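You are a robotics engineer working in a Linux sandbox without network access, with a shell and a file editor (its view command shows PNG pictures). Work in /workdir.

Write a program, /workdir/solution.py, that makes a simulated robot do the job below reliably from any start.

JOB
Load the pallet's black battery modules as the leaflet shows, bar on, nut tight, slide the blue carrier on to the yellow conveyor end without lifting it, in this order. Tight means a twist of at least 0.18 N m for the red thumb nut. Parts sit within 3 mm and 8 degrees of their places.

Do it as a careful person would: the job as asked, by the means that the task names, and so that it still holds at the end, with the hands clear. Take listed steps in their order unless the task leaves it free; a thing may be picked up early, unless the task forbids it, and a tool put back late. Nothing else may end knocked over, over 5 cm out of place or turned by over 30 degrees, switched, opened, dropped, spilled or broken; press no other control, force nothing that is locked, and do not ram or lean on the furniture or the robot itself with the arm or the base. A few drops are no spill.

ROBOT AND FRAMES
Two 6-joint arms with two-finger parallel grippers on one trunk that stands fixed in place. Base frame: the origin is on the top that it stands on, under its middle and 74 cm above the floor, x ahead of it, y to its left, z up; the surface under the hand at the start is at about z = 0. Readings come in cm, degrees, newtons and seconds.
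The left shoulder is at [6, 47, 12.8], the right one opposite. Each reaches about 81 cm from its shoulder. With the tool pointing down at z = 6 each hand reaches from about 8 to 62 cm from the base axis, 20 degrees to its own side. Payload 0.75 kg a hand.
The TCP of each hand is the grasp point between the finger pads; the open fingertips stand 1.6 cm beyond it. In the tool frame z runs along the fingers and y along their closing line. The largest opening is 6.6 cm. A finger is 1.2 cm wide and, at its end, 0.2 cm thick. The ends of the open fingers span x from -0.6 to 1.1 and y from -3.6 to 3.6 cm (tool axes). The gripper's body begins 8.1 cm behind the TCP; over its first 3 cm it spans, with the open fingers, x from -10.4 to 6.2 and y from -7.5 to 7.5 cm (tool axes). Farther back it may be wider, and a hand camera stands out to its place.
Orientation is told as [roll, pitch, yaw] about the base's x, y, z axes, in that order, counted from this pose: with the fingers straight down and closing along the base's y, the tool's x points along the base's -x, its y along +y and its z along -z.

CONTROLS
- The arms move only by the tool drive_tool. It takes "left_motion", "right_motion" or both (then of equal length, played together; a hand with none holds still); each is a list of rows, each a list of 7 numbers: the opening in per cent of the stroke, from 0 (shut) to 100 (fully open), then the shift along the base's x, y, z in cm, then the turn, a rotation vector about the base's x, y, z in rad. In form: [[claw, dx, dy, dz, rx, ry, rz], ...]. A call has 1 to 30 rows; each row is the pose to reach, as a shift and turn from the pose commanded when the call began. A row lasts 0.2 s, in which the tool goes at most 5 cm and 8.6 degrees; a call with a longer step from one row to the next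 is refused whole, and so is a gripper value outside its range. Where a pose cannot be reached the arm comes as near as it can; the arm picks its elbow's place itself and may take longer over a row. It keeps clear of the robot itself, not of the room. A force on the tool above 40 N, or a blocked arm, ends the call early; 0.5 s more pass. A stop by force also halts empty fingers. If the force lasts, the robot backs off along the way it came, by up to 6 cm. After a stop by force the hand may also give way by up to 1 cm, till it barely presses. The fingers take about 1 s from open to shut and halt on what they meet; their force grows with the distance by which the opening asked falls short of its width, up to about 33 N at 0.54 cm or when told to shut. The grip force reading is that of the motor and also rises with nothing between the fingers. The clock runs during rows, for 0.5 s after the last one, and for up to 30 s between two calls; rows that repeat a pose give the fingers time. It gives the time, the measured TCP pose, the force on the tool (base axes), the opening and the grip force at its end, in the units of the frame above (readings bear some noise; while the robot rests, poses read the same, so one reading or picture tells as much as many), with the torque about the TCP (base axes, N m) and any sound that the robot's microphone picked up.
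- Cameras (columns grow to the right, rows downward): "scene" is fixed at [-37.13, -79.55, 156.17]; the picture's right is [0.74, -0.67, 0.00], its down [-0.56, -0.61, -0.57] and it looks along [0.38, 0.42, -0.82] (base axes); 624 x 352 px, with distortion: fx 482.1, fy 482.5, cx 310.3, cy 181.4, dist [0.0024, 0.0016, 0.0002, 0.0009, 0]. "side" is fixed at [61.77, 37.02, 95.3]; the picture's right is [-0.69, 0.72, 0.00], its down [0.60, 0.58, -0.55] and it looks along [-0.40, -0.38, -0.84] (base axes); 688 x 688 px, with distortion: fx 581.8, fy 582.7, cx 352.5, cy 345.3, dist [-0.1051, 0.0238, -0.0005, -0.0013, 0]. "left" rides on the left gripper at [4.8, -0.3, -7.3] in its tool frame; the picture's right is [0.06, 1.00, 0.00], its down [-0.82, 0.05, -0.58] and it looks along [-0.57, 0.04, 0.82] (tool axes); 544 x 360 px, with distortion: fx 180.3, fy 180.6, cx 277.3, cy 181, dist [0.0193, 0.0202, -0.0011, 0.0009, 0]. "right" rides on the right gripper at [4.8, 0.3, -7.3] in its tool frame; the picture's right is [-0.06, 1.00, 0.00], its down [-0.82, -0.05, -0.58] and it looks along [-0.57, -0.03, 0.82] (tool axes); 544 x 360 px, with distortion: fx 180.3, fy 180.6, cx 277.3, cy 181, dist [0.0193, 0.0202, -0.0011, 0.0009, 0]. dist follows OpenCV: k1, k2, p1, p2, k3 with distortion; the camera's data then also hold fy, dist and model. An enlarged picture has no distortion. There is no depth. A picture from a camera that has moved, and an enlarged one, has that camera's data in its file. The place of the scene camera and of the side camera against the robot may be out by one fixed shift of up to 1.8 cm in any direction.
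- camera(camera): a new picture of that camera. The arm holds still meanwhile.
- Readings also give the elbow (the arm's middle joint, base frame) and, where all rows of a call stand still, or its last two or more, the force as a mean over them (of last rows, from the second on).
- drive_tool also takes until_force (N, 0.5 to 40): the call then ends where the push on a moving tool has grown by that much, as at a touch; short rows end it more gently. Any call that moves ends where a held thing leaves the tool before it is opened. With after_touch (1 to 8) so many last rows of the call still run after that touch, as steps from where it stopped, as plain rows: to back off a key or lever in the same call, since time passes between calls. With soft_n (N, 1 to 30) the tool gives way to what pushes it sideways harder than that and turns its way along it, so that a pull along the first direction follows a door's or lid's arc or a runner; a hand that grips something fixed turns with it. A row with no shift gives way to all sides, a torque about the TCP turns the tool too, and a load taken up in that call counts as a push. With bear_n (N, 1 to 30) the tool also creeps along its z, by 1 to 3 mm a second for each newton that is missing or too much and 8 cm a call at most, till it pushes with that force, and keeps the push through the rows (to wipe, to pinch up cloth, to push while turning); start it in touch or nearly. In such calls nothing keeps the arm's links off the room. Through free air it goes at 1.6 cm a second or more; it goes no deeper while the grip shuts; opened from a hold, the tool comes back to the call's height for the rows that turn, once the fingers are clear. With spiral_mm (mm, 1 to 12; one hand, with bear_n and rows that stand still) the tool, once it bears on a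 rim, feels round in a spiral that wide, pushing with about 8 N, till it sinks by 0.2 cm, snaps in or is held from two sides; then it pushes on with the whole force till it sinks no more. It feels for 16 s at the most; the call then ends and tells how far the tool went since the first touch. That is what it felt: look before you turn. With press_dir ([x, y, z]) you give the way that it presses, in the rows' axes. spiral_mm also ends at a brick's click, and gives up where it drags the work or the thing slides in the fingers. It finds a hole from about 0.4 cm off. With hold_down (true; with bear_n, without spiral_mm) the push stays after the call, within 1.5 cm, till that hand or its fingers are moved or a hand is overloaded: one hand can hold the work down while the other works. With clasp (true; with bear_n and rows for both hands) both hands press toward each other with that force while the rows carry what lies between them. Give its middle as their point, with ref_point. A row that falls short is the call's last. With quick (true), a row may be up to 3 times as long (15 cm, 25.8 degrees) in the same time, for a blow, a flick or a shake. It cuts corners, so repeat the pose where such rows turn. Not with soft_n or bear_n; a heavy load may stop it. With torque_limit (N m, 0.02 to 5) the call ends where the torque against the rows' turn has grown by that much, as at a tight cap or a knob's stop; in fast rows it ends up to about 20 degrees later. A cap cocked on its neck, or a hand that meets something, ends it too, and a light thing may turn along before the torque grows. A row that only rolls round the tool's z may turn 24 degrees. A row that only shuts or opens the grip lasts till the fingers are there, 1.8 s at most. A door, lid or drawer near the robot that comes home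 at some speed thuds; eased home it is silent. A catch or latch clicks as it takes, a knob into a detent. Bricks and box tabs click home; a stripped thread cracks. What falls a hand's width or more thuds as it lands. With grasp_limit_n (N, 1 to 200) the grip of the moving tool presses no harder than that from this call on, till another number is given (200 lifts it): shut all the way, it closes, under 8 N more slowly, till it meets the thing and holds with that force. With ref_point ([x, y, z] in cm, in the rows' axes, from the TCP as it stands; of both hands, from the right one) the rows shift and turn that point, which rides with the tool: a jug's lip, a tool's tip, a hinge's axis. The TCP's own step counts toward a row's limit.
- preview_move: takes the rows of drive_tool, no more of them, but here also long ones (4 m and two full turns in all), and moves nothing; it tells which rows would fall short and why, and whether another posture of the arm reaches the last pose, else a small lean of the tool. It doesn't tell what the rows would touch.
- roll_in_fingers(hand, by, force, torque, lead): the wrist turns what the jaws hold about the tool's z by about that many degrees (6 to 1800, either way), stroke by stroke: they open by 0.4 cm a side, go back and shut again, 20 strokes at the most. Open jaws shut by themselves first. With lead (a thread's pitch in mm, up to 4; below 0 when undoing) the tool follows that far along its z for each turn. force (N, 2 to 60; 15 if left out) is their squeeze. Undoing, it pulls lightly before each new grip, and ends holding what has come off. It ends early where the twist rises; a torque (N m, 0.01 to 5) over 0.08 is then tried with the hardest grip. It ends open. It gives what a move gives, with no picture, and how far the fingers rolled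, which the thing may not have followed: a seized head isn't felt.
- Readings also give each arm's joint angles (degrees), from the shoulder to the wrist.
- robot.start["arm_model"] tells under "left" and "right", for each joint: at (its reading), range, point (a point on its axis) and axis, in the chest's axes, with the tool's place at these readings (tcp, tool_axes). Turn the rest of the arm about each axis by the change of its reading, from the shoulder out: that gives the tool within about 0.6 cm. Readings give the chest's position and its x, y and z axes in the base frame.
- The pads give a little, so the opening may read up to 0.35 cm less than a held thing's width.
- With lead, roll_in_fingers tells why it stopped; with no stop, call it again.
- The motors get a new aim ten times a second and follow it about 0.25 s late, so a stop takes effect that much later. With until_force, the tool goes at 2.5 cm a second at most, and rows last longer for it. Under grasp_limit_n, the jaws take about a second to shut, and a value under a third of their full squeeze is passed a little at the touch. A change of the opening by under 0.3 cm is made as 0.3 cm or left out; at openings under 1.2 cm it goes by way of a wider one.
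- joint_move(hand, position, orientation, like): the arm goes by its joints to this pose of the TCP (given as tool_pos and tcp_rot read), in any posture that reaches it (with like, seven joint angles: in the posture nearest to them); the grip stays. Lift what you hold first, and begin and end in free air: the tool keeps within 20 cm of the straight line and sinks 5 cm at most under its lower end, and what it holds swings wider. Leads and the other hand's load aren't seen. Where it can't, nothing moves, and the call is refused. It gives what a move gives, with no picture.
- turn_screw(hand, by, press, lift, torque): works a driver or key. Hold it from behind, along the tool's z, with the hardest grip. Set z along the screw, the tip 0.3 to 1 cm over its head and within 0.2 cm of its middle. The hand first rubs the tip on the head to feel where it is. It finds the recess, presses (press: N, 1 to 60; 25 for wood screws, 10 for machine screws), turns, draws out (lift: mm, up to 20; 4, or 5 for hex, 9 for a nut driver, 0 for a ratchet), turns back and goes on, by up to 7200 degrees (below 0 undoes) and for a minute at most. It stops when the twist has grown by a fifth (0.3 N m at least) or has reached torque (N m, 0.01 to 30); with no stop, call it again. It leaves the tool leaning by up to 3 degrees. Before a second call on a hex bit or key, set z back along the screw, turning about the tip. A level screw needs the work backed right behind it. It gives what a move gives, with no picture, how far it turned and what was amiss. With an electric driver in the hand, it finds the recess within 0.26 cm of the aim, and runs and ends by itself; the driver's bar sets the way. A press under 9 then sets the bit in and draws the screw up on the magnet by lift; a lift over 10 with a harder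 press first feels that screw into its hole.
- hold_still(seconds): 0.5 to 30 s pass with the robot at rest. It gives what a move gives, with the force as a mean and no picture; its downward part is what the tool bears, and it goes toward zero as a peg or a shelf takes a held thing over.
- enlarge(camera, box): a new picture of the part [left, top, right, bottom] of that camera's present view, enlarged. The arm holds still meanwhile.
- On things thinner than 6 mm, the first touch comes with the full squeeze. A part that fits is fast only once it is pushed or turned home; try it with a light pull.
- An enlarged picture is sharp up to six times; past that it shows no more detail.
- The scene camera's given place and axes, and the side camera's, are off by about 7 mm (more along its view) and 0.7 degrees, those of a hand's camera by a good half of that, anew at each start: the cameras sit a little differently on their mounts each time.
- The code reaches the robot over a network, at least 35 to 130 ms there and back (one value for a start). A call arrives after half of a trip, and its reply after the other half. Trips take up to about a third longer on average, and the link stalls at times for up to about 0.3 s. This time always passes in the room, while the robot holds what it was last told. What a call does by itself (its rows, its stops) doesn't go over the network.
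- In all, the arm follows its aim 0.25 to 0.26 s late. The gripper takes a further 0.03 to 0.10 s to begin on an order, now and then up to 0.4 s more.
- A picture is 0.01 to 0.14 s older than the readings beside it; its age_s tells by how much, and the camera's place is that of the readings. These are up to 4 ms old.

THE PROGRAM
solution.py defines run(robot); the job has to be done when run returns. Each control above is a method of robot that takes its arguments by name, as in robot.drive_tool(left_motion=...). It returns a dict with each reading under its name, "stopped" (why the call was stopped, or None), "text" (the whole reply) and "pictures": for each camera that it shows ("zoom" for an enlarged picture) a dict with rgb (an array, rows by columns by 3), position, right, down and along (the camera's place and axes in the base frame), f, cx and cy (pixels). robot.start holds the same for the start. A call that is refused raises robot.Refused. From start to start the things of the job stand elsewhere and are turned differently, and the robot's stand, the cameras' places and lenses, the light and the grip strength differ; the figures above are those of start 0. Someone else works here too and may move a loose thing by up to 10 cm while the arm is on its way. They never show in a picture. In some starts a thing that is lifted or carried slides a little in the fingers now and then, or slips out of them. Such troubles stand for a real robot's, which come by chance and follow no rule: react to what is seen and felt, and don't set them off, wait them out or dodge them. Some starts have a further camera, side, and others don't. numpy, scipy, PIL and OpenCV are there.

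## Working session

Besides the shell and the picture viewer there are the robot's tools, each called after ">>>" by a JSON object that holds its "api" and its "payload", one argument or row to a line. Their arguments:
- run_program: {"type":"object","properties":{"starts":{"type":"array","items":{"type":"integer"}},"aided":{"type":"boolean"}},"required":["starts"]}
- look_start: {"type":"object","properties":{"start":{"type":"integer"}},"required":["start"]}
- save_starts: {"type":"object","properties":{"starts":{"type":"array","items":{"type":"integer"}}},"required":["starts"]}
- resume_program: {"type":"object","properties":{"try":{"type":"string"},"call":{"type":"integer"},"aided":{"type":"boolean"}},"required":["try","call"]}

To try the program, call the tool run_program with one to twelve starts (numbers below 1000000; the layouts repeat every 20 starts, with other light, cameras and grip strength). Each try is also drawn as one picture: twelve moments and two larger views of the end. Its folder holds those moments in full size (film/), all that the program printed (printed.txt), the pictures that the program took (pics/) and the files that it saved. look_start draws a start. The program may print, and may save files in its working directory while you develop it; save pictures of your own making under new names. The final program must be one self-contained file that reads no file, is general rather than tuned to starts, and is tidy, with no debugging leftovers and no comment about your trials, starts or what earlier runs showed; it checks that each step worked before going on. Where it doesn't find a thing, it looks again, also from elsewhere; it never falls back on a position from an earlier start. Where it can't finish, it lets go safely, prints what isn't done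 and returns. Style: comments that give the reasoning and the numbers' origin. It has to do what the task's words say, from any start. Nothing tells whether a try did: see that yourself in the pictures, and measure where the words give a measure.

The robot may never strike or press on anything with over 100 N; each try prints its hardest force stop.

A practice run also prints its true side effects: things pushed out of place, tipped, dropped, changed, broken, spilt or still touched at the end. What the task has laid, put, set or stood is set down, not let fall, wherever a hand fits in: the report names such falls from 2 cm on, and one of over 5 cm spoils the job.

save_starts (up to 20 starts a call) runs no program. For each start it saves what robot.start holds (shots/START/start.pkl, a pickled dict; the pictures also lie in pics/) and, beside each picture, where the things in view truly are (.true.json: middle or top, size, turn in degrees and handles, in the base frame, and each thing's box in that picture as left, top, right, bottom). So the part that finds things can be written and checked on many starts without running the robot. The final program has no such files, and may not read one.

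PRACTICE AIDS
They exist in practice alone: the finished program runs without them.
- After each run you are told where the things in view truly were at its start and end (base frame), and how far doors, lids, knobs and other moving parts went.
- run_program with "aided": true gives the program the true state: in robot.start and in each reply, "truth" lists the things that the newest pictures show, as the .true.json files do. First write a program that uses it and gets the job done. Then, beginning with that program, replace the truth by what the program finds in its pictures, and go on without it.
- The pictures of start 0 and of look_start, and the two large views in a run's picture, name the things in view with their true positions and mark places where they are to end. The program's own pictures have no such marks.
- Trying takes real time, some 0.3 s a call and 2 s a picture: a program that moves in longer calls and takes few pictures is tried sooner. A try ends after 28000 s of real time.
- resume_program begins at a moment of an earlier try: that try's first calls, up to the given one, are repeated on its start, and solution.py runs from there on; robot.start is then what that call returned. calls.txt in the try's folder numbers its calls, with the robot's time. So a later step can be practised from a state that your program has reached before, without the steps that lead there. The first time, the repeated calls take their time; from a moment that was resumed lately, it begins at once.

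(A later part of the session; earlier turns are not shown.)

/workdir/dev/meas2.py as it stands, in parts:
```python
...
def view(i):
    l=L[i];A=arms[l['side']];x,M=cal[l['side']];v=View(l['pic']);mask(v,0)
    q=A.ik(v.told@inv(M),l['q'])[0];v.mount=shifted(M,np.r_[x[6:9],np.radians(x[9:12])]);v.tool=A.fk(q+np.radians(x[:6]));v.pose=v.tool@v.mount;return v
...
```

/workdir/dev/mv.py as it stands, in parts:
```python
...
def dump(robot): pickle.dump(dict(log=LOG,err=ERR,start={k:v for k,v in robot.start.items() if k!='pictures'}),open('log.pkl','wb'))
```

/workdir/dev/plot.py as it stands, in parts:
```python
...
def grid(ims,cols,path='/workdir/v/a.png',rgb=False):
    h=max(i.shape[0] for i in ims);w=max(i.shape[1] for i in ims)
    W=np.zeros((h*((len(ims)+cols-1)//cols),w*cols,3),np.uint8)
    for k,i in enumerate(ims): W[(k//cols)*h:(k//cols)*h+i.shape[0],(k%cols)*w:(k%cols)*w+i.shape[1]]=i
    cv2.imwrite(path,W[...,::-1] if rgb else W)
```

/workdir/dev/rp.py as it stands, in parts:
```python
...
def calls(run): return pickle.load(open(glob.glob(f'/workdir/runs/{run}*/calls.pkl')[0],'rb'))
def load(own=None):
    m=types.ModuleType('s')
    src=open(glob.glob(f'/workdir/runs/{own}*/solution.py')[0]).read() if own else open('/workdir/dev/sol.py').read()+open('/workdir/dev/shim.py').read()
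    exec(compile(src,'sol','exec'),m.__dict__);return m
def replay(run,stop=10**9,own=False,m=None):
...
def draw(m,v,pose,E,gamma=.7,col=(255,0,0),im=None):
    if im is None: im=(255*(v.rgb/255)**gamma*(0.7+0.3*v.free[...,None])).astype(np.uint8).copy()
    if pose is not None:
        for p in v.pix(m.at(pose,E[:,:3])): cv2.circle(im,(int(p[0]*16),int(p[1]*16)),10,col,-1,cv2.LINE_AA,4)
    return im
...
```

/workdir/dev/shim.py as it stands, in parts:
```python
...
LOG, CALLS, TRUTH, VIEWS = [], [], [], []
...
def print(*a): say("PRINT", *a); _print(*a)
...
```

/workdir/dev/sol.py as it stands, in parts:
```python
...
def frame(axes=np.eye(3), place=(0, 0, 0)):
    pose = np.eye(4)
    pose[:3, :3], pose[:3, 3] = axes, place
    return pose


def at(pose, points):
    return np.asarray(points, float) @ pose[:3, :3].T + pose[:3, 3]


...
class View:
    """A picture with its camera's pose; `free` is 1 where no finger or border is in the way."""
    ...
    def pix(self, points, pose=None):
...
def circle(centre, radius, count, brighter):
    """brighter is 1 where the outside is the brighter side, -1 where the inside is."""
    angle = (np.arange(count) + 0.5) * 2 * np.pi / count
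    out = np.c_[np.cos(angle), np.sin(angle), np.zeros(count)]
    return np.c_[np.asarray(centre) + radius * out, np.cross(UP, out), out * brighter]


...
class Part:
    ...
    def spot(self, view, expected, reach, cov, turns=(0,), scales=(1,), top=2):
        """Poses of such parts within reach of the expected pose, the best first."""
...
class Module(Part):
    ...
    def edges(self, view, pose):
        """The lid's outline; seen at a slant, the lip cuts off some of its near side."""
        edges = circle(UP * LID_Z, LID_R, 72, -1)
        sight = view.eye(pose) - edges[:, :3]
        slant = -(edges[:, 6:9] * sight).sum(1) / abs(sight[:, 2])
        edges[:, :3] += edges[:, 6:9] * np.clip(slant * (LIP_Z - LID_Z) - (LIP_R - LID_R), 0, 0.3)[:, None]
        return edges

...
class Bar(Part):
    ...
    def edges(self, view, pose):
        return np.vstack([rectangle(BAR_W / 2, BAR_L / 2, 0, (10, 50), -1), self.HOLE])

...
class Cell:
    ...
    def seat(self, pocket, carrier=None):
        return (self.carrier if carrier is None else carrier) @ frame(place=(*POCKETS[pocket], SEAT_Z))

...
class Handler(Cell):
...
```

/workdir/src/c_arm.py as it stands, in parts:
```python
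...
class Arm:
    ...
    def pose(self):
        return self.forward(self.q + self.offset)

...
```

View /workdir/v/a.png

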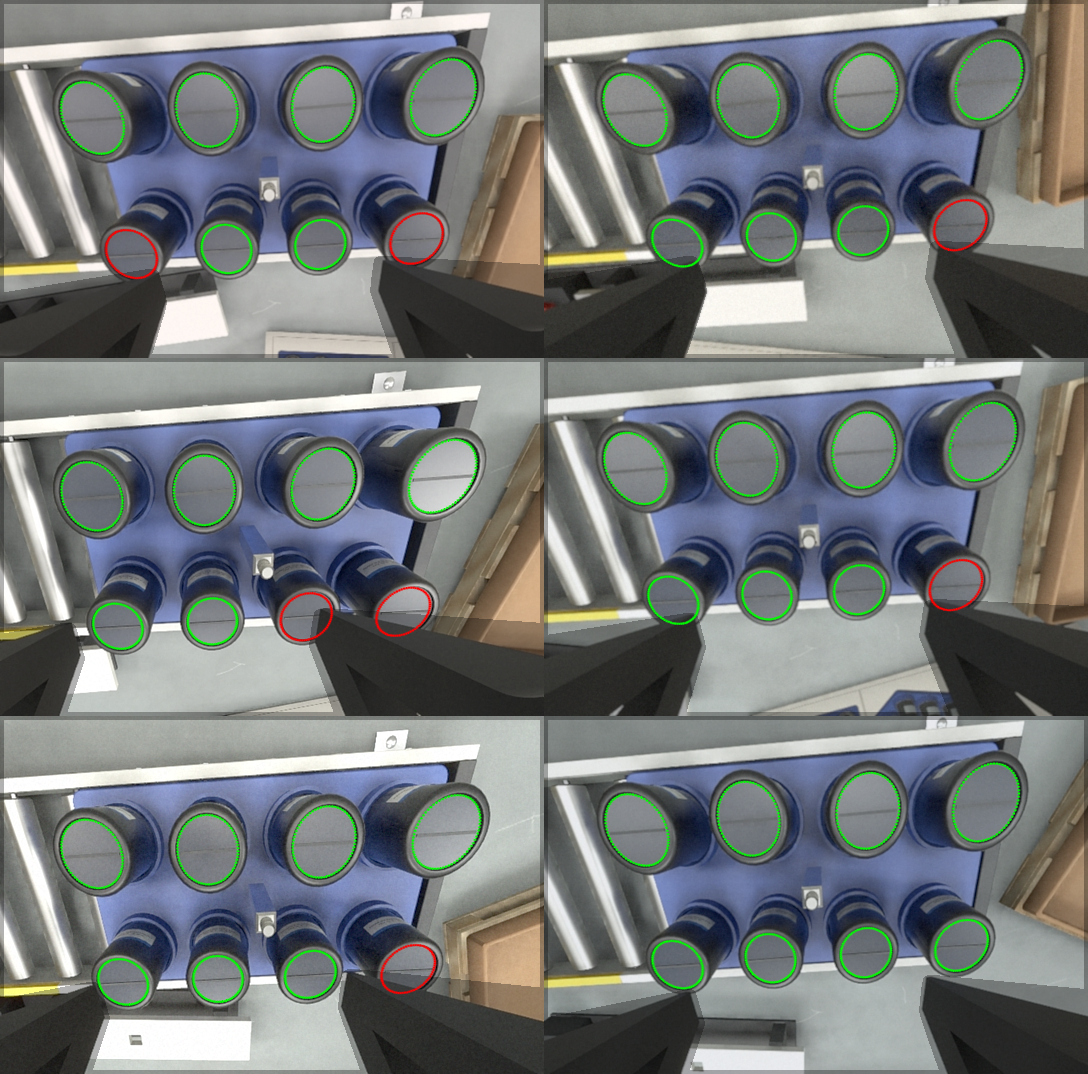

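```bash
cd /workdir && awk '/see_load/{f=1} f' runs/013_start34/log.txt | cut -c1-210; grep -n -B7 -A12 "slipped" runs/013_start20/log.txt | cut -c1-200
```

```text
[245] see_load 227/0.89 122/0.54 175/0.75 [ 27.94 -14.82   7.05] h0.4 t0.0| err [ 0.44  0.28 -0.05] trueyaw 0 tilt 0
[246] move r t=382 to [ 33.72 -31.01  32.  ] h30.0 t15.0 err [-0.44  0.11  0.08] 0.1deg F[3.7 2.7 2.5] w6.61
[248] move r t=385 to [ 45.72 -29.37  30.  ] h-6.0 t0.0 err [ 0.06  0.02 -0.26] 0.5deg F[-6.  -2.2 -3.6] w6.61
[249] note bar 168/1.00 168/1.00 48/1.00 90/0.57 90/0.57 87/0.56 87/0.56 94/0.56
        [ 47.   -29.38   6.05] h-5.1 t0.0| err [0.7  0.52 0.05] trueyaw -6 tilt 0
[250] move r t=390 to [ 47.02 -29.08   9.75] h84.9 t0.0 err [-0.14  0.06 -0.38] 0.4deg F[0.9 1.2 1.6] w5.9
[251] note bar 79/1.00 74/0.94 45/0.94 32/0.40 31/0.39 31/0.39 31/0.39 18/0.37
        [ 46.85 -29.5    6.05] h-5.2 t0.0| err [0.55 0.4  0.05] trueyaw -6 tilt 0
[252] move r t=392 to [ 46.87 -29.2    6.25] h84.8 t0.0 err [ 0.08 -0.08  0.07] 0.4deg F[0.  1.1 1.6] w5.9
[253] move r t=393 to [ 46.87 -29.2    6.25] h84.8 t0.0 err [-0.16  0.07 -0.38] 0.3deg F[ 4.6  2.  -0.7] w5.9
[254] move r t=394 to [ 46.87 -29.2    6.25] h84.8 t0.0 err [-0.05  0.1  -0.16] 0.2deg F[-0.1 -0.1 -2.8] w5.9
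[255] move r t=395 to [ 46.87 -29.2    6.25] h84.8 t0.0 err [0.15 0.02 0.18] 0.2deg F[-0.9 -0.3 -2. ] w5.9
[256] move r t=396 to [ 46.87 -29.2    6.25] h84.8 t0.0 err [0.16 0.03 0.21] 0.2deg F[ 3.3  1.4 -1.8] w5.9
[257] grip r 4.1 -> 4.93 f23.6
[258] move r t=401 to [ 23.46 -11.98  19.7 ] h90.6 t0.2 err [ 0.19 -0.08 -0.04] 0.5deg F[-1.6 -4.  -3.1] w4.93
[259] see_held bar 68/0.96 62/0.87 48/1.00 32/0.45 30/0.42 [ 23.6  -12.44  19.31] h0.9 t1.3 inhand [ 0.37 -0.05  0.36] d[ 0.03 -0.2  -0.05] [-1.2 -1.3 -0.5] | err [0.29 0.17 0.01] trueyaw 0 tilt 0
[259] see_stud 26/0.41 18/0.28 15/0.23 6/0.09 12/0.19 False [ 27.94 -14.82   7.05] h0.4 t0.0| err [ 0.44  0.28 -0.05] trueyaw 0 tilt 0
[260] move r t=406 to [ 28.22 -14.82  30.  ] h0.4 t0.0 err [ 0.05  0.11 -0.14] 0.4deg F[-3.4 -4.8 -5.6] w4.93
[262] move r t=407 to [ 28.29 -24.82  30.  ] h0.4 t0.0 err [ 0.32 -0.24  0.09] 0.4deg F[2.4 3.6 1.6] w4.93
[264] move r t=410 to [27.46 -6.15 30.  ] h0.4 t0.0 err [ 0.17 -0.09 -0.05] 0.4deg F[-3.7 -7.3 -6.5] w4.93
[265] PRINT Stopped: the loaded carrier isn't to be seen. Not done: putting the bar on, tightening the nut, sliding the carrier.
[266] move r t=412 to [14.85 -2.94 19.64] h0.4 t1.8 err [-0.21  0.02 -0.16] 0.4deg F[0.7 3.1 0.5] w4.93
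[267] see_held bar 55/0.81 55/0.80 35/0.73 33/0.48 33/0.48 [14.29 -3.02 19.1 ] h-89.8 t1.4 inhand [ 0.35 -0.06  0.4 ] d[-0.02 -0.01  0.04] [0.5 1.  0.5] | err [ 0.18 -0.03 -0.  ] trueyaw 270 tilt 2
[268] STOPPED drive_tool stopped in row 6 (right hand): the force on the tool passed its limit at 40 N (the readings are from after the stop); the commanded pose is now the measured one
[268] PRINT The hands couldn't be taken clear: it slipped out of the fingers.
63-[ 51] move r t=76 to [14.33 -2.95 12.39] h41.8 t0.0 err [-0.08  0.04 -0.19] 0.7deg F[1.3 1.7 3.1] w5.49
64-[ 52] note module 72/1.00 72/1.00 34/0.67 27/0.52 23/0.39 22/0.71 19/0.63 15/0.71
65-        [14.03 -3.14  8.78] h-0.0 t0.0| err [-0.07  0.06  0.18] trueyaw 1 tilt 0
66-[ 53] move r t=78 to [14.26 -2.94  7.78] h42.0 t0.0 err [ 0.04  0.04 -0.15] 0.3deg F[1.2 0.8 1.8] w5.49
67-[ 54] grip r 3.7 -> 4.53 f19.2
68-[ 55] STOPPED drive_tool stopped in row 7 (right hand): the held thing left the tool; the commanded pose is now the measured one
69-[ 55]    text: heard: thud
70:[ 55] PRINT The module: it slipped out of the fingers.
71-[ 56] grip r 5.5 -> 5.49 f0.1
72-[ 57] move r t=84 to [14.47 -3.08 25.29] h42.0 t0.4 err [-0.02  0.01 -0.01] 0.0deg F[0.2 2.  2.4] w6.6
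73-[ 58] renew_command r unsure False slack [-0.02  0.31  0.03  0.08 -0.05 -0.01]
74-[ 59] move r t=87 to [14.47 -3.08 30.  ] h-0.0 t0.0 err [ 0.1   0.03 -0.29] 0.5deg F[-1.1 -8.6 -5.3] w6.6
75-[ 60] note module 37/0.51 24/0.33 46/0.64 36/0.50 39/0.54 37/0.51 27/0.46 24/0.42
76-        [12.66 -1.7  13.  ] h-154.1 t0.0| err [-0.34 -0.    4.4 ] trueyaw 28 tilt 0
77-[ 61] move r t=90 to [12.87 -1.92 16.7 ] h-46.1 t0.0 err [-0.03  0.15 -0.35] 0.4deg F[-0.3 -1.8 -0.2] w5.49
78-[ 62] note module 29/0.45 25/0.40 23/0.32 16/0.64 9/0.38 17/0.47 13/0.36 20/1.00
79-[ 62] PRINT The module: it is no longer where it was.
80-[ 63] grip r 5.5 -> 5.49 f0.0
81-[ 64] move r t=94 to [12.82 -1.73 30.  ] h-0.0 t0.0 err [-0.02  0.13 -0.65] 0.6deg F[-1.6 -7.4 -5.1] w6.6
82-[ 65] note module 46/0.64 46/0.64 41/0.57 31/0.43 61/0.85 72/1.00 40/0.56 31/0.43
--
162-[132] note module 72/1.00 72/1.00 48/1.00 48/1.00 33/0.53 27/0.44 20/0.59 17/0.52
163-        [31.01 20.94 12.69] h-20.0 t0.0| err [ 0.21 -0.16  0.09] trueyaw -19 tilt 0
164-        [39.76 20.59 12.66] h-38.0 t0.0| err [ 0.26 -0.21  0.06] trueyaw -38 tilt 0
165-[133] move l t=196 to [31.01 21.11 11.71] h-92.0 t18.0 err [ 0.23 -0.16  0.07] 0.2deg F[ 0.2 -0.5  2.1] w5.46
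166-[134] move l t=197 to [31.01 21.11 11.71] h-92.0 t18.0 err [-0.09  0.11  0.1 ] 0.5deg F[ 3.9 -3.3 -0.2] w5.46
167-[135] grip l 3.7 -> 4.5 f19.3
168-[136] STOPPED drive_tool stopped in row 6 (left hand): the held thing left the tool; the commanded pose is now the measured one
169:[136] PRINT The module: it slipped out of the fingers.
170-[137] grip l 5.5 -> 5.46 f0.1
171-[138] move l t=203 to [30.82 15.64 19.99] h-88.0 t18.0 err [-0.02 -0.04 -0.08] 0.3deg F[-0.6  0.6 -2.2] w6.57
172-[139] renew_command l unsure False slack [ 0.01 -0.77 -0.38 -0.12  0.1   0.16]
173-[140] move l t=208 to [30.82 15.64 30.  ] h-0.0 t0.0 err [-0.   -0.05 -0.35] 0.3deg F[-3.3  5.4 -4.8] w6.57
174-[141] note module 72/1.00 72/1.00 72/1.00 72/1.00 72/1.00 72/1.00 47/0.65 37/0.51
175-        [31.16 27.74 12.66] h2.0 t0.0| err [ 0.26 -0.06  0.06] trueyaw 3 tilt 0
176-        [30.66 21.26 12.55] h-10.0 t0.0| err [ 0.26 -0.04 -0.05] trueyaw -9 tilt 0
177-        [39.84 20.68 12.56] h-38.0 t0.0| err [ 0.34 -0.12 -0.04] trueyaw -38 tilt 0
178-        [36.68 24.53 12.57] h10.0 t0.0| err [-3.32 -2.97 -0.03] trueyaw 30 tilt 0
179-[142] move l t=213 to [30.75 21.42 16.17] h-118.0 t18.0 err [-0.17  0.13 -0.43] 0.8deg F[0.4 0.3 1.5] w5.46
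180-[143] note module 72/1.00 72/1.00 38/1.00 38/1.00 19/0.58 15/0.45 27/0.68 26/0.67
181-        [30.58 21.18 12.68] h-10.0 t0.0| err [ 0.18 -0.12  0.08] trueyaw -9 tilt 0
```

View /workdir/runs/013_start34/film.png

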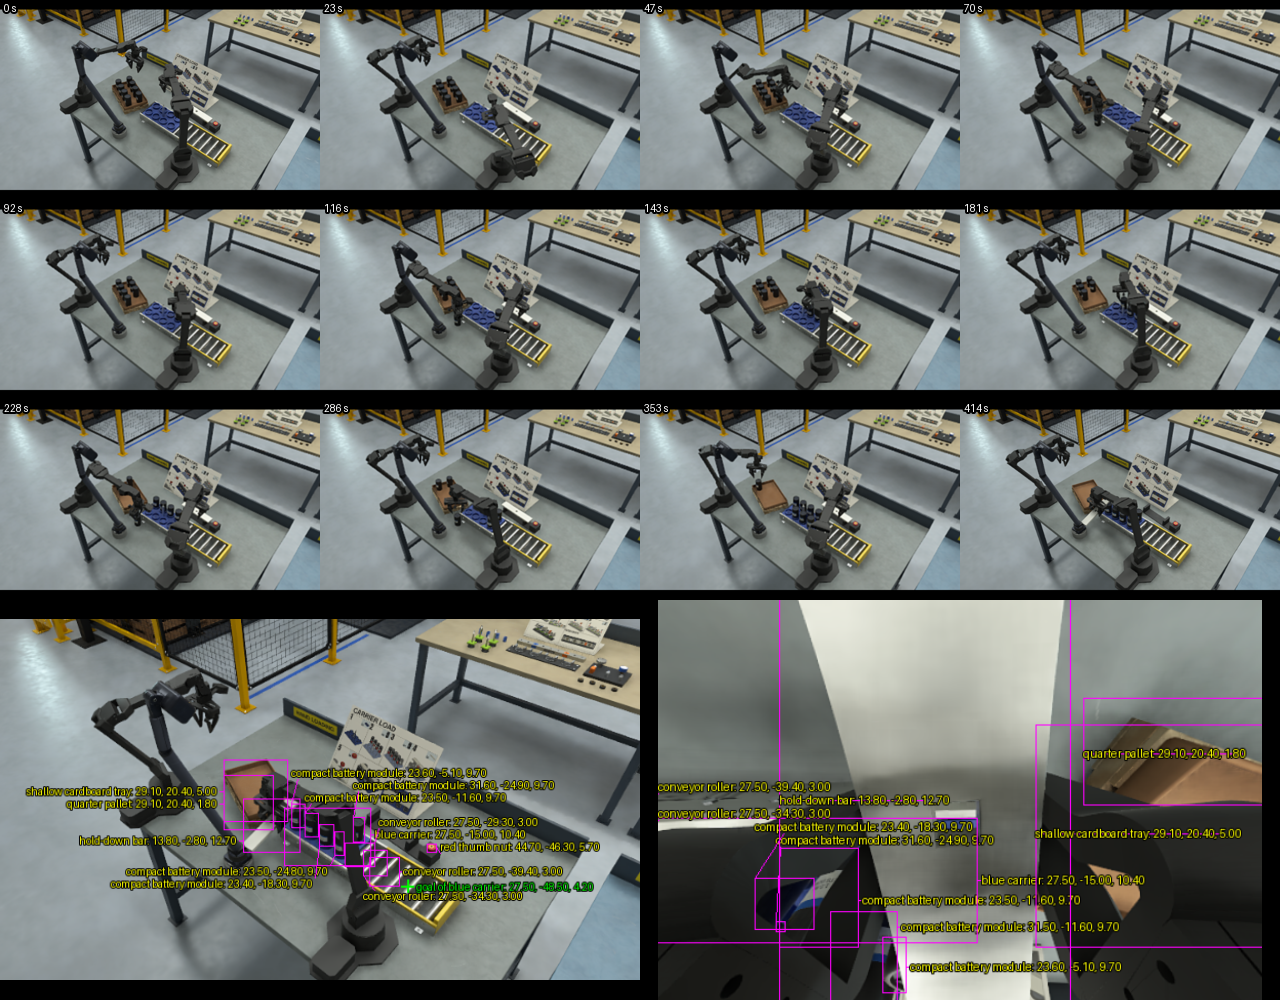

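```bash
cd /workdir && awk '/^\[ 65\]/{f=1} /^\[ 92\]/{f=0} f' runs/013_start20/log.txt | grep -v "grip" | cut -c1-170; echo; grep -B12 -A9 -m2 "no longer" runs/013_start27/log.txt | grep -v grip | cut -c1-170; cat > dev/q1.py <<'E'
import sys; sys.path.insert(0,'/workdir/dev')
from rp import *
st,C=calls('013_start20')
for n,s in ((54,'right'),(55,'right'),(135,'left'),(136,'left')):
    r=C[n-1][2]; print(n,r['t'],r[s+'_tool_pos'],r[s+'_grip_width'],[np.round(x[1:4],1).tolist() for x in C[n-1][1][s+'_motion'][:8]])
for n,(nm,k,r) in enumerate(C,1):
    if isinstance(r,dict) and r.get('pictures') and 120<n<150: print(n,[(t['centre'][:2],t['yaw']) for t in r['truth'] if 'module' in t['name'] and t['centre'][1]>10])
E
python3 dev/q1.py
```

```text
[ 65] note module 46/0.64 46/0.64 41/0.57 31/0.43 61/0.85 72/1.00 40/0.56 31/0.43
        [12.37 -1.47 13.  ] h-153.1 t0.0| err [-0.63  0.23  4.4 ] trueyaw 28 tilt 0
[ 66] move r t=97 to [12.58 -1.68 16.7 ] h-45.1 t0.0 err [-0.06  0.06 -0.22] 0.5deg F[0.5 0.5 2.1] w5.49
[ 67] note module 31/0.47 27/0.43 28/0.39 17/0.46 12/0.32 12/0.60 8/0.40 30/0.42
[ 67] PRINT The module: it is no longer where it was.
[ 69] move r t=101 to [12.51 -1.62 30.  ] h-0.0 t0.0 err [-0.03  0.02 -0.49] 0.6deg F[-1.7 -8.2 -6. ] w6.6
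[ 70] note module 43/0.60 35/0.49 40/0.56 28/0.39 61/0.85 61/0.85 35/0.49 33/0.46
        [12.37 -1.4  12.74] h-152.0 t0.0| err [-0.63  0.3   4.14] trueyaw 28 tilt 0
[ 71] move r t=104 to [12.56 -1.63 16.44] h-50.0 t0.0 err [ 0.09  0.13 -0.32] 0.3deg F[-0.3  1.6  2.9] w5.49
[ 72] note module 30/0.57 23/0.45 21/0.32 14/0.52 10/0.37 20/0.47 15/0.35 30/0.42
[ 72] PRINT The module: it is no longer where it was.
[ 74] move r t=109 to [12.67 -1.54 30.  ] h-0.0 t0.0 err [ 0.15  0.14 -0.33] 0.6deg F[-1.3 -8.9 -6.6] w6.6
[ 75] note module 39/0.54 32/0.44 45/0.62 44/0.61 63/0.88 53/0.74 30/0.75 26/0.67
        [12.45 -1.36 12.66] h-152.0 t0.0| err [-0.55  0.34  4.06] trueyaw 28 tilt 0
[ 76] move r t=112 to [12.64 -1.59 16.36] h-50.0 t0.0 err [-0.08 -0.17 -0.7 ] 0.8deg F[1.3 1.5 1.7] w5.49
[ 77] note module 27/0.61 22/0.46 21/0.33 14/0.52 10/0.37 18/0.45 14/0.35 17/0.36
[ 77] PRINT The module: it is no longer where it was.
[ 79] move r t=116 to [12.56 -1.78 30.  ] h-0.0 t0.0 err [ 0.08 -0.01 -0.44] 0.6deg F[-1.4 -5.9 -5.2] w6.6
[ 80] note module 35/0.49 26/0.36 34/0.47 26/0.36 62/0.86 45/0.62 46/0.64 43/0.60
        [13.07 -1.52  8.67] h27.0 t0.0| err [0.07 0.18 0.07] trueyaw 28 tilt 0
[ 81] move r t=120 to [13.26 -1.28 12.37] h51.0 t0.0 err [ 0.04  0.03 -0.4 ] 0.6deg F[-0.1  2.2  2.1] w5.49
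[ 82] note module 72/1.00 72/1.00 20/0.44 18/0.40 15/0.62 13/0.45 13/0.68 11/0.58
        [13.03 -1.64  8.81] h27.0 t0.0| err [0.03 0.06 0.21] trueyaw 28 tilt 0
[ 83] move r t=122 to [13.22 -1.41  7.81] h51.0 t0.0 err [-0.19  0.01  0.23] 0.2deg F[0.4 1.6 2.3] w5.49
[ 85] move r t=127 to [ 31.55 -20.04  26.12] h23.5 t0.1 err [ 0.11  0.05 -0.52] 0.4deg F[4.  4.6 1.8] w4.53
[ 86] see_held module 72/1.00 72/1.00 22/0.31 [ 31.39 -19.97  26.38] h0.9 t0.5 inhand [ 0.24  0.1  -0.82] d[ 0.06  0.26 -0.05] [-0.2  0.2 -1. ] | err [ 0.05 -0.07  0.08] 
[ 87] move r t=129 to [ 31.71 -20.26  16.33] h22.5 t0.4 err [0.1  0.07 0.16] 0.2deg F[-0.3  1.  -0.2] w4.53
[ 88] see_held module 68/1.00 68/1.00 26/0.37 [ 31.54 -20.17  17.31] h-0.5 t0.4 inhand [ 0.25  0.09 -0.83] d[ 0.01 -0.01 -0.01] [ 0.1  0.2 -0. ] | err [-0.07 -0.1   0.01]
[ 88] see_carrier 328/0.98 328/0.98 44/0.14 [ 27.49 -10.3    7.03] h-0.2 t0.3| err [-0.01 -0.1  -0.07] trueyaw 0 tilt 0
[ 89] move r t=130 to [ 31.75 -20.2   15.38] h22.7 t0.2 err [ 0.1  -0.05 -0.12] 0.2deg F[0.7 1.8 1.2] w4.53
[ 90] move r t=131 to [ 31.75 -20.2   12.86] h22.7 t0.2 err [0.01 0.07 0.37] 0.6deg F[-0.8  3.  15.8] w4.53
[ 91] see_held module 72/1.00 72/1.00 24/0.35 [ 31.52 -20.11  14.04] h-0.0 t0.5 inhand [ 0.21  0.11 -0.83] d[-0.03  0.01 -0.  ] [ 0.1  0.7 -0. ] | err [-0.11 -0.1   0.04]

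[ 82] move l t=122 to [27.85 13.56 11.61] h-31.0 t0.0 err [0.13 0.1  0.24] 0.4deg F[-0.2 -0.8  2. ] w5.47
[ 84] move l t=126 to [14.8  -3.13 16.69] h-42.2 t0.3 err [-0.07  0.1   0.21] 0.2deg F[-1.   7.7 -4.3] w4.5
[ 85] see_held module 69/1.00 69/1.00 23/0.35 [14.39 -2.9  17.63] h0.2 t0.3 inhand [ 0.36 -0.1  -0.77] d[ 0.    0.05 -0.01] [-0.1  0.1  0. ] | err [0.29 0.12 0.13] trueya
[ 86] move l t=127 to [14.76 -3.17  9.34] h-42.2 t0.4 err [ 0.31  0.03 -0.14] 0.4deg F[ 0.1 -0.9  0.3] w4.5
[ 87] move l t=129 to [14.76 -3.17  7.49] h-42.2 t0.4 err [ 0.02 -0.16  0.51] 0.3deg F[ 1.3 -1.5 15.6] w4.5
[ 88] move l t=130 to [14.78 -3.33  8.  ] h-41.9 t0.4 err [ 0.01 -0.01  0.01] 0.1deg F[-0.6  7.1  1.9] w4.5
[ 90] move l t=132 to [14.79 -3.36 11.92] h-41.8 t0.3 err [-0.01  0.06 -0.77] 0.9deg F[ 0.  -0.2 -2.9] w5.51
[ 91] move l t=137 to [24.99 40.98 27.  ] h-0.0 t0.0 err [-0.17 -0.27  0.15] 0.1deg F[ 0.4 -0.6 -2.5] w5.51
[ 92] move r t=141 to [14.44 -2.86 12.46] h90.3 t0.0 err [-0.05 -0.19 -0.56] 0.6deg F[-0.2  1.3  1.8] w5.51
[ 93] note module 24/0.55 17/0.39 19/0.43 18/0.41 27/1.00 27/1.00 20/0.67 16/0.55
[ 93] PRINT The module: it is no longer where it was.
[ 95] move r t=146 to [14.38 -3.07 30.  ] h-0.0 t0.0 err [ 0.03  0.14 -0.31] 0.6deg F[-1.2 -6.1 -4.3] w6.59
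[ 96] note module 35/0.56 31/0.48 47/0.65 33/0.46 53/0.74 65/0.90 38/0.53 29/0.40
        [ 9.14 -8.38 12.68] h-1.0 t0.0| err [0.64 1.12 4.08] trueyaw -2 tilt 0
[ 97] move r t=148 to [ 3.38 -3.07 30.  ] h-0.0 t0.0 err [ 0.06  0.03 -0.14] 0.1deg F[ 0.3 -3.8 -3. ] w6.59
[ 98] note module 48/0.67 40/0.56 33/0.67 28/0.57 30/0.70 22/0.54 30/0.42 24/0.33
        [ 9.01 -9.32  8.59] h-2.0 t0.0| err [ 0.51  0.18 -0.01] trueyaw -2 tilt 0
[ 99] move r t=151 to [24.78 -4.44 30.  ] h-0.0 t0.0 err [-0.    0.23 -0.39] 0.5deg F[-2.8 -6.8 -4.2] w6.59
[100] note module 39/0.54 31/0.43 46/0.64 38/0.53 41/0.57 31/0.43 40/0.56 38/0.53
--
[246] move l t=355 to [24.19 -0.32 17.04] h-35.3 t1.2 err [ 0.14  0.17 -0.15] 0.4deg F[-1.6  3.  -2.4] w5.44
[247] move l t=359 to [24.99 40.98 27.  ] h-0.0 t0.0 err [-0.2   0.17  0.16] 0.3deg F[ 4.2 -1.1  2.8] w5.44
[248] move r t=362 to [ 28.18 -10.06  30.  ] h0.5 t0.0 err [-0.06  0.22 -0.44] 0.5deg F[-3.4 -4.5 -4.3] w6.59
[249] see_load 198/0.83 166/0.75 147/0.68 [ 27.96 -10.12   7.05] h0.5 t0.0| err [ 0.46  0.28 -0.05] trueyaw 0 tilt 0
[250] move r t=363 to [28.24 -6.74 30.  ] h-0.0 t0.0 err [ 0.12 -0.21  0.08] 0.3deg F[-3.7 -6.  -4.2] w6.59
[251] note module 38/0.53 33/0.46 36/0.50 29/0.40 51/0.71 42/0.58 40/0.56 34/0.47
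[252] move r t=365 to [19.96 -3.04 30.  ] h-0.0 t0.0 err [0.17 0.14 0.01] 0.3deg F[-0.3 -3.1 -1.6] w6.59
[253] note module 49/0.68 38/0.53 55/0.76 52/0.72 48/0.67 40/0.56 42/0.58 41/0.57
        [32.85  0.05 12.75] h1.0 t0.0| err [ 1.35  0.55 -1.25] trueyaw 0 tilt 0
[254] move r t=368 to [33.07  0.26 16.45] h43.0 t0.0 err [ 0.06 -0.07 -0.85] 1.1deg F[5.  8.7 2.5] w5.51
[255] note module 34/0.47 29/0.40 22/0.31 21/0.37 20/0.40 19/0.29 25/0.35 13/0.18
[255] PRINT The module: it is no longer where it was.
[257] move r t=373 to [ 24.99 -41.02  27.  ] h-0.0 t0.0 err [-0.25  0.34 -0.  ] 0.3deg F[1.9 0.7 2.4] w5.51
[258] move l t=376 to [29.37  6.68 30.  ] h-0.0 t0.0 err [ 0.43  0.12 -0.26] 0.5deg F[-4.5  6.7 -4.7] w6.55
[259] note module 47/0.65 38/0.53 44/0.61 39/0.54 41/0.57 35/0.49 37/0.51 32/0.44
[260] move l t=378 to [21.15  3.03 30.  ] h-0.0 t0.0 err [ 0.05 -0.16  0.05] 0.2deg F[-2.5  7.9 -6.4] w6.55
[261] note module 53/0.74 44/0.61 45/0.62 39/0.54 38/0.53 35/0.49 42/0.58 37/0.51
[262] move l t=380 to [35.6  10.65 30.  ] h-0.0 t0.0 err [ 0.21  0.03 -0.32] 0.5deg F[ 0.7 -0.8  1.6] w6.55
[263] note module 17/0.44 11/0.28 44/0.61 36/0.50 21/0.38 40/0.56 35/0.49 14/0.36
[264] move l t=383 to [24.99 40.98 27.  ] h-0.0 t0.0 err [-0.12 -0.2  -0.12] 0.2deg F[ 2.9 -1.9  1.7] w6.55
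54 79.1 [14.0, -2.59, 7.71] 4.53 [[0.0, 0.0, 0.0], [0.0, 0.0, 0.0], [0.0, 0.0, 0.0]]
55 81.5 [14.12, -2.86, 25.49] 3.69 [[0.0, 0.4, 3.8], [-0.1, 0.3, 7.4], [-0.1, 0.1, 11.0], [-0.2, -0.1, 14.6], [-0.1, 0.1, 16.7], [-0.1, 0.1, 18.5], [1.2, -1.6, 19.5], [3.6, -4.0, 19.4]]
135 198.3 [30.71, 21.52, 11.87] 4.5 [[0.0, 0.0, 0.0], [0.0, 0.0, 0.0], [0.0, 0.0, 0.0]]
136 200.5 [30.69, 15.99, 16.31] 3.66 [[0.1, -0.1, 1.7], [-0.0, -0.0, 4.0], [-0.1, -0.0, 5.2], [0.3, -2.3, 4.0], [0.4, -6.3, 4.0], [0.5, -10.4, 4.0], [0.5, -14.3, 4.0], [0.6, -18.3, 4.1]]
126 [([40.2, 34.3], -109.0), ([40.0, 27.5], -60.0), ([39.5, 20.8], -128.0), ([31.2, 34.6], -78.0), ([30.9, 27.8], -87.0), ([30.8, 21.1], -109.0)]
132 [([40.2, 34.3], -109.0), ([40.0, 27.5], -60.0), ([39.5, 20.8], -128.0), ([31.2, 34.6], -78.0), ([30.9, 27.8], -87.0), ([30.8, 21.1], -109.0)]
141 [([40.2, 34.3], -109.0), ([40.0, 27.5], -60.0), ([39.5, 20.8], -128.0), ([31.2, 34.6], -78.0), ([30.9, 27.8], -87.0), ([30.4, 21.3], -99.0)]
143 [([40.2, 34.3], -109.0), ([40.0, 27.5], -60.0), ([39.5, 20.8], -128.0), ([31.2, 34.6], -78.0), ([30.9, 27.8], -87.0), ([30.4, 21.3], -99.0)]
147 [([40.2, 34.3], -109.0), ([40.0, 27.5], -60.0), ([39.5, 20.8], -128.0), ([31.2, 34.6], -78.0), ([30.9, 27.8], -87.0)]
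149 [([40.2, 34.3], -109.0), ([40.0, 27.5], -60.0), ([39.5, 20.8], -128.0), ([31.2, 34.6], -78.0), ([30.9, 27.8], -87.0)]
```

```bash
cd /workdir && cat > dev/notes.py <<'E'
"""collect all note() calls for modules from runs -> dev/notes.pkl"""
import sys; sys.path.insert(0,'/workdir/dev')
from rp import *
import os
out=pickle.load(open('/workdir/dev/notes.pkl','rb')) if os.path.exists('/workdir/dev/notes.pkl') else {}
for run in sys.argv[1:]:
    m=load(run); m.print=lambda *a:None
    N=m.Handler.note
    def note(s,part,view,middle,reach,tops):
        n=len(m.CALLS); rep=m.CALLS[-1][2]
        out[(run,n)]=dict(part=part.name,pic=list(rep['pictures'].values())[0],pose=view.pose,free=view.free.astype(np.uint8),middle=middle,reach=reach,tops=tops,truth=rep.get('truth'),loaded=[s.seat(p) for p in s.loaded],loose=list(part.loose))
        return N(s,part,view,middle,reach,tops)
    m.Handler.note=note
    replay(run,m=m)
pickle.dump(out,open('/workdir/dev/notes.pkl','wb')); print(len(out))
E
time python3 dev/notes.py 011_start21 011_start26 013_start20 013_start27 013_start31 013_start32 013_start33 013_start34
cat > dev/evn.py <<'E'
import sys; sys.path.insert(0,'/workdir/dev')
from rp import *
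from multiprocessing import Pool
m=load(); D=pickle.load(open('/workdir/dev/notes.pkl','rb'))
def one(key):
    d=D[key]
    if d['part']!='module': return []
    v=m.View(d['pic'],d['pose']); v.free=d['free'].astype(np.float32); part=m.Module(); res=[]
    T=[np.array(t['centre'])+(0,0,4.3) for t in d['truth'] if 'module' in t['name']]
    for top in d['tops']:
        m.VIEWS.clear()
        poses=part.spot(v,m.frame(place=(*d['middle'][:2,3],top)),d['reach'],part.STANDING,top=12)
        for p in poses:
            f=[x[2] for x in m.VIEWS if np.allclose(x[2].pose[:3,3],p[:3,3])][0]
            e=min((p[:3,3]-t for t in T),key=np.linalg.norm,default=np.array([9,9,9]))
            res.append((key,p,f.count,f.share,e))
    return res
if __name__=='__main__':
    R=sum(Pool(2).map(one,list(D)),[])
    pickle.dump(R,open('/workdir/dev/evn.pkl','wb'))
    ok=[r for r in R if np.linalg.norm(r[4])<1.0]; bad=[r for r in R if np.linalg.norm(r[4])>=1.0]
    print('true',len(ok),'share pct',np.percentile([r[3] for r in ok],[0,1,3,5,10,50]))
    print('false',len(bad))
    for r in bad: print(r[0],r[2],round(r[3],2),r[1][:3,3].round(1),r[4].round(1))
E
time python3 dev/evn.py
```

```text
279
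true 236 share pct [0.82 0.94 0.97 0.97 1.   1.  ]
false 11
('013_start20', 60) 72 1.0 [12.7 -1.7 13. ] [-0.3 -0.   4.4]
('013_start20', 65) 72 1.0 [12.4 -1.5 13. ] [-0.6  0.2  4.4]
('013_start20', 70) 61 0.85 [12.4 -1.4 12.7] [-0.6  0.3  4.1]
('013_start20', 75) 53 0.74 [12.4 -1.4 12.7] [-0.6  0.3  4.1]
('013_start20', 141) 42 0.78 [36.7 24.5 12.6] [-3.3 -3.  -0. ]
('013_start20', 273) 51 0.71 [ 32.5 -13.6  12.8] [ 1.   0.3 -1.2]
('013_start20', 283) 43 0.8 [32.4 -7.6 12.7] [ 0.8 -0.2 -1.3]
('013_start27', 96) 65 0.9 [ 9.1 -8.4 12.7] [0.6 1.1 4.1]
('013_start27', 253) 52 0.72 [32.9  0.1 12.7] [ 1.4  0.6 -1.3]
('013_start27', 253) 41 0.71 [ 24.4 -14.3  12.7] [ 0.9 -0.5 -1.3]
('013_start27', 287) 54 0.75 [23.9 -0.9 12.8] [ 0.4 -0.5 -1.2]
real	2m1.064s
user	1m58.965s
sys	0m3.550s

real	0m22.755s
user	0m41.382s
sys	0m2.641s
```

```bash
cd /workdir && cat > dev/q5.py <<'E'
import sys; sys.path.insert(0,'/workdir/dev')
from rp import *
m=load(); D=pickle.load(open('/workdir/dev/notes.pkl','rb')); R=pickle.load(open('/workdir/dev/evn.pkl','rb'))
bad=[r for r in R if np.linalg.norm(r[4])>=1.0]; low=sorted([r for r in R if np.linalg.norm(r[4])<1.0],key=lambda r:r[3])[:4]
ims=[]
for key,p,c,s,e in bad+low:
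    d=D[key]; v=m.View(d['pic'],d['pose'])
    c0=v.pix(p[:3,3]); k=3
    M=np.array([[k,0,130-k*c0[0]],[0,k,130-k*c0[1]]])
    im=cv2.warpAffine((255*(v.rgb/255)**.7).astype(np.uint8),M,(260,260),flags=cv2.INTER_CUBIC)
    for q in v.pix(m.at(p,m.Module().edges(v,p)[::2,:3])): cv2.circle(im,(int(k*(q[0]-c0[0])+130),int(k*(q[1]-c0[1])+130)),1,(255,0,0),-1)
    cv2.putText(im,f'{key[1]} {s:.2f}',(3,15),0,.5,(255,255,0),1); ims.append(im)
grid(ims,5,rgb=True)
E
python3 dev/q5.py
```

```text
(no output)
```

View /workdir/v/a.png

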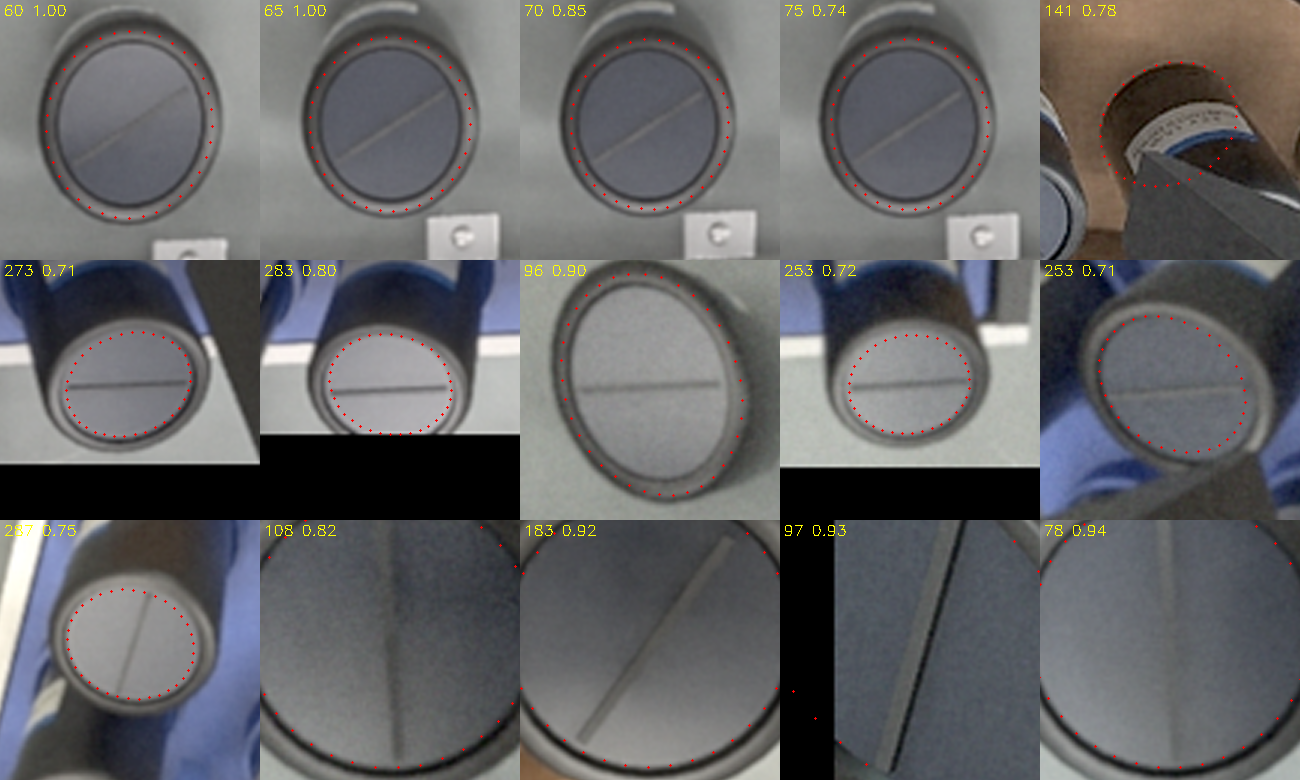

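```bash
cd /workdir && cat > dev/q1.py <<'E'
import sys; sys.path.insert(0,'/workdir/dev')
from rp import *
ims=[]
for run,ns in (('013_start34',[259]),('011_start26',[188,218])):
    m=replay(run,own=True,stop=max(ns)+1)
    for n in ns:
        V=[x for x in m.VIEWS if x[0]==n and len(x[3])==64]
        _,v,f,E=max(V,key=lambda x:x[2].count)
        ims.append(draw(m,v,None,E,1))
        c0=v.pix(f.pose[:3,3]); k=4
        M=np.array([[k,0,272-k*c0[0]],[0,k,180-k*c0[1]]])
        im=cv2.warpAffine(v.rgb.astype(np.uint8),M,v.grey.shape[::-1],flags=cv2.INTER_CUBIC)
        for q in v.pix(m.at(f.pose,E[:,:3])): cv2.circle(im,(int(k*(q[0]-c0[0])+272),int(k*(q[1]-c0[1])+180)),1,(255,0,0),-1)
        ims.append(im)
grid(ims,2,rgb=True)
E
python3 dev/q1.py
```

```text
Calibrated on 10 pictures, with a misfit of 1.1 sigma.
Calibrated on 10 pictures, with a misfit of 0.9 sigma.
```

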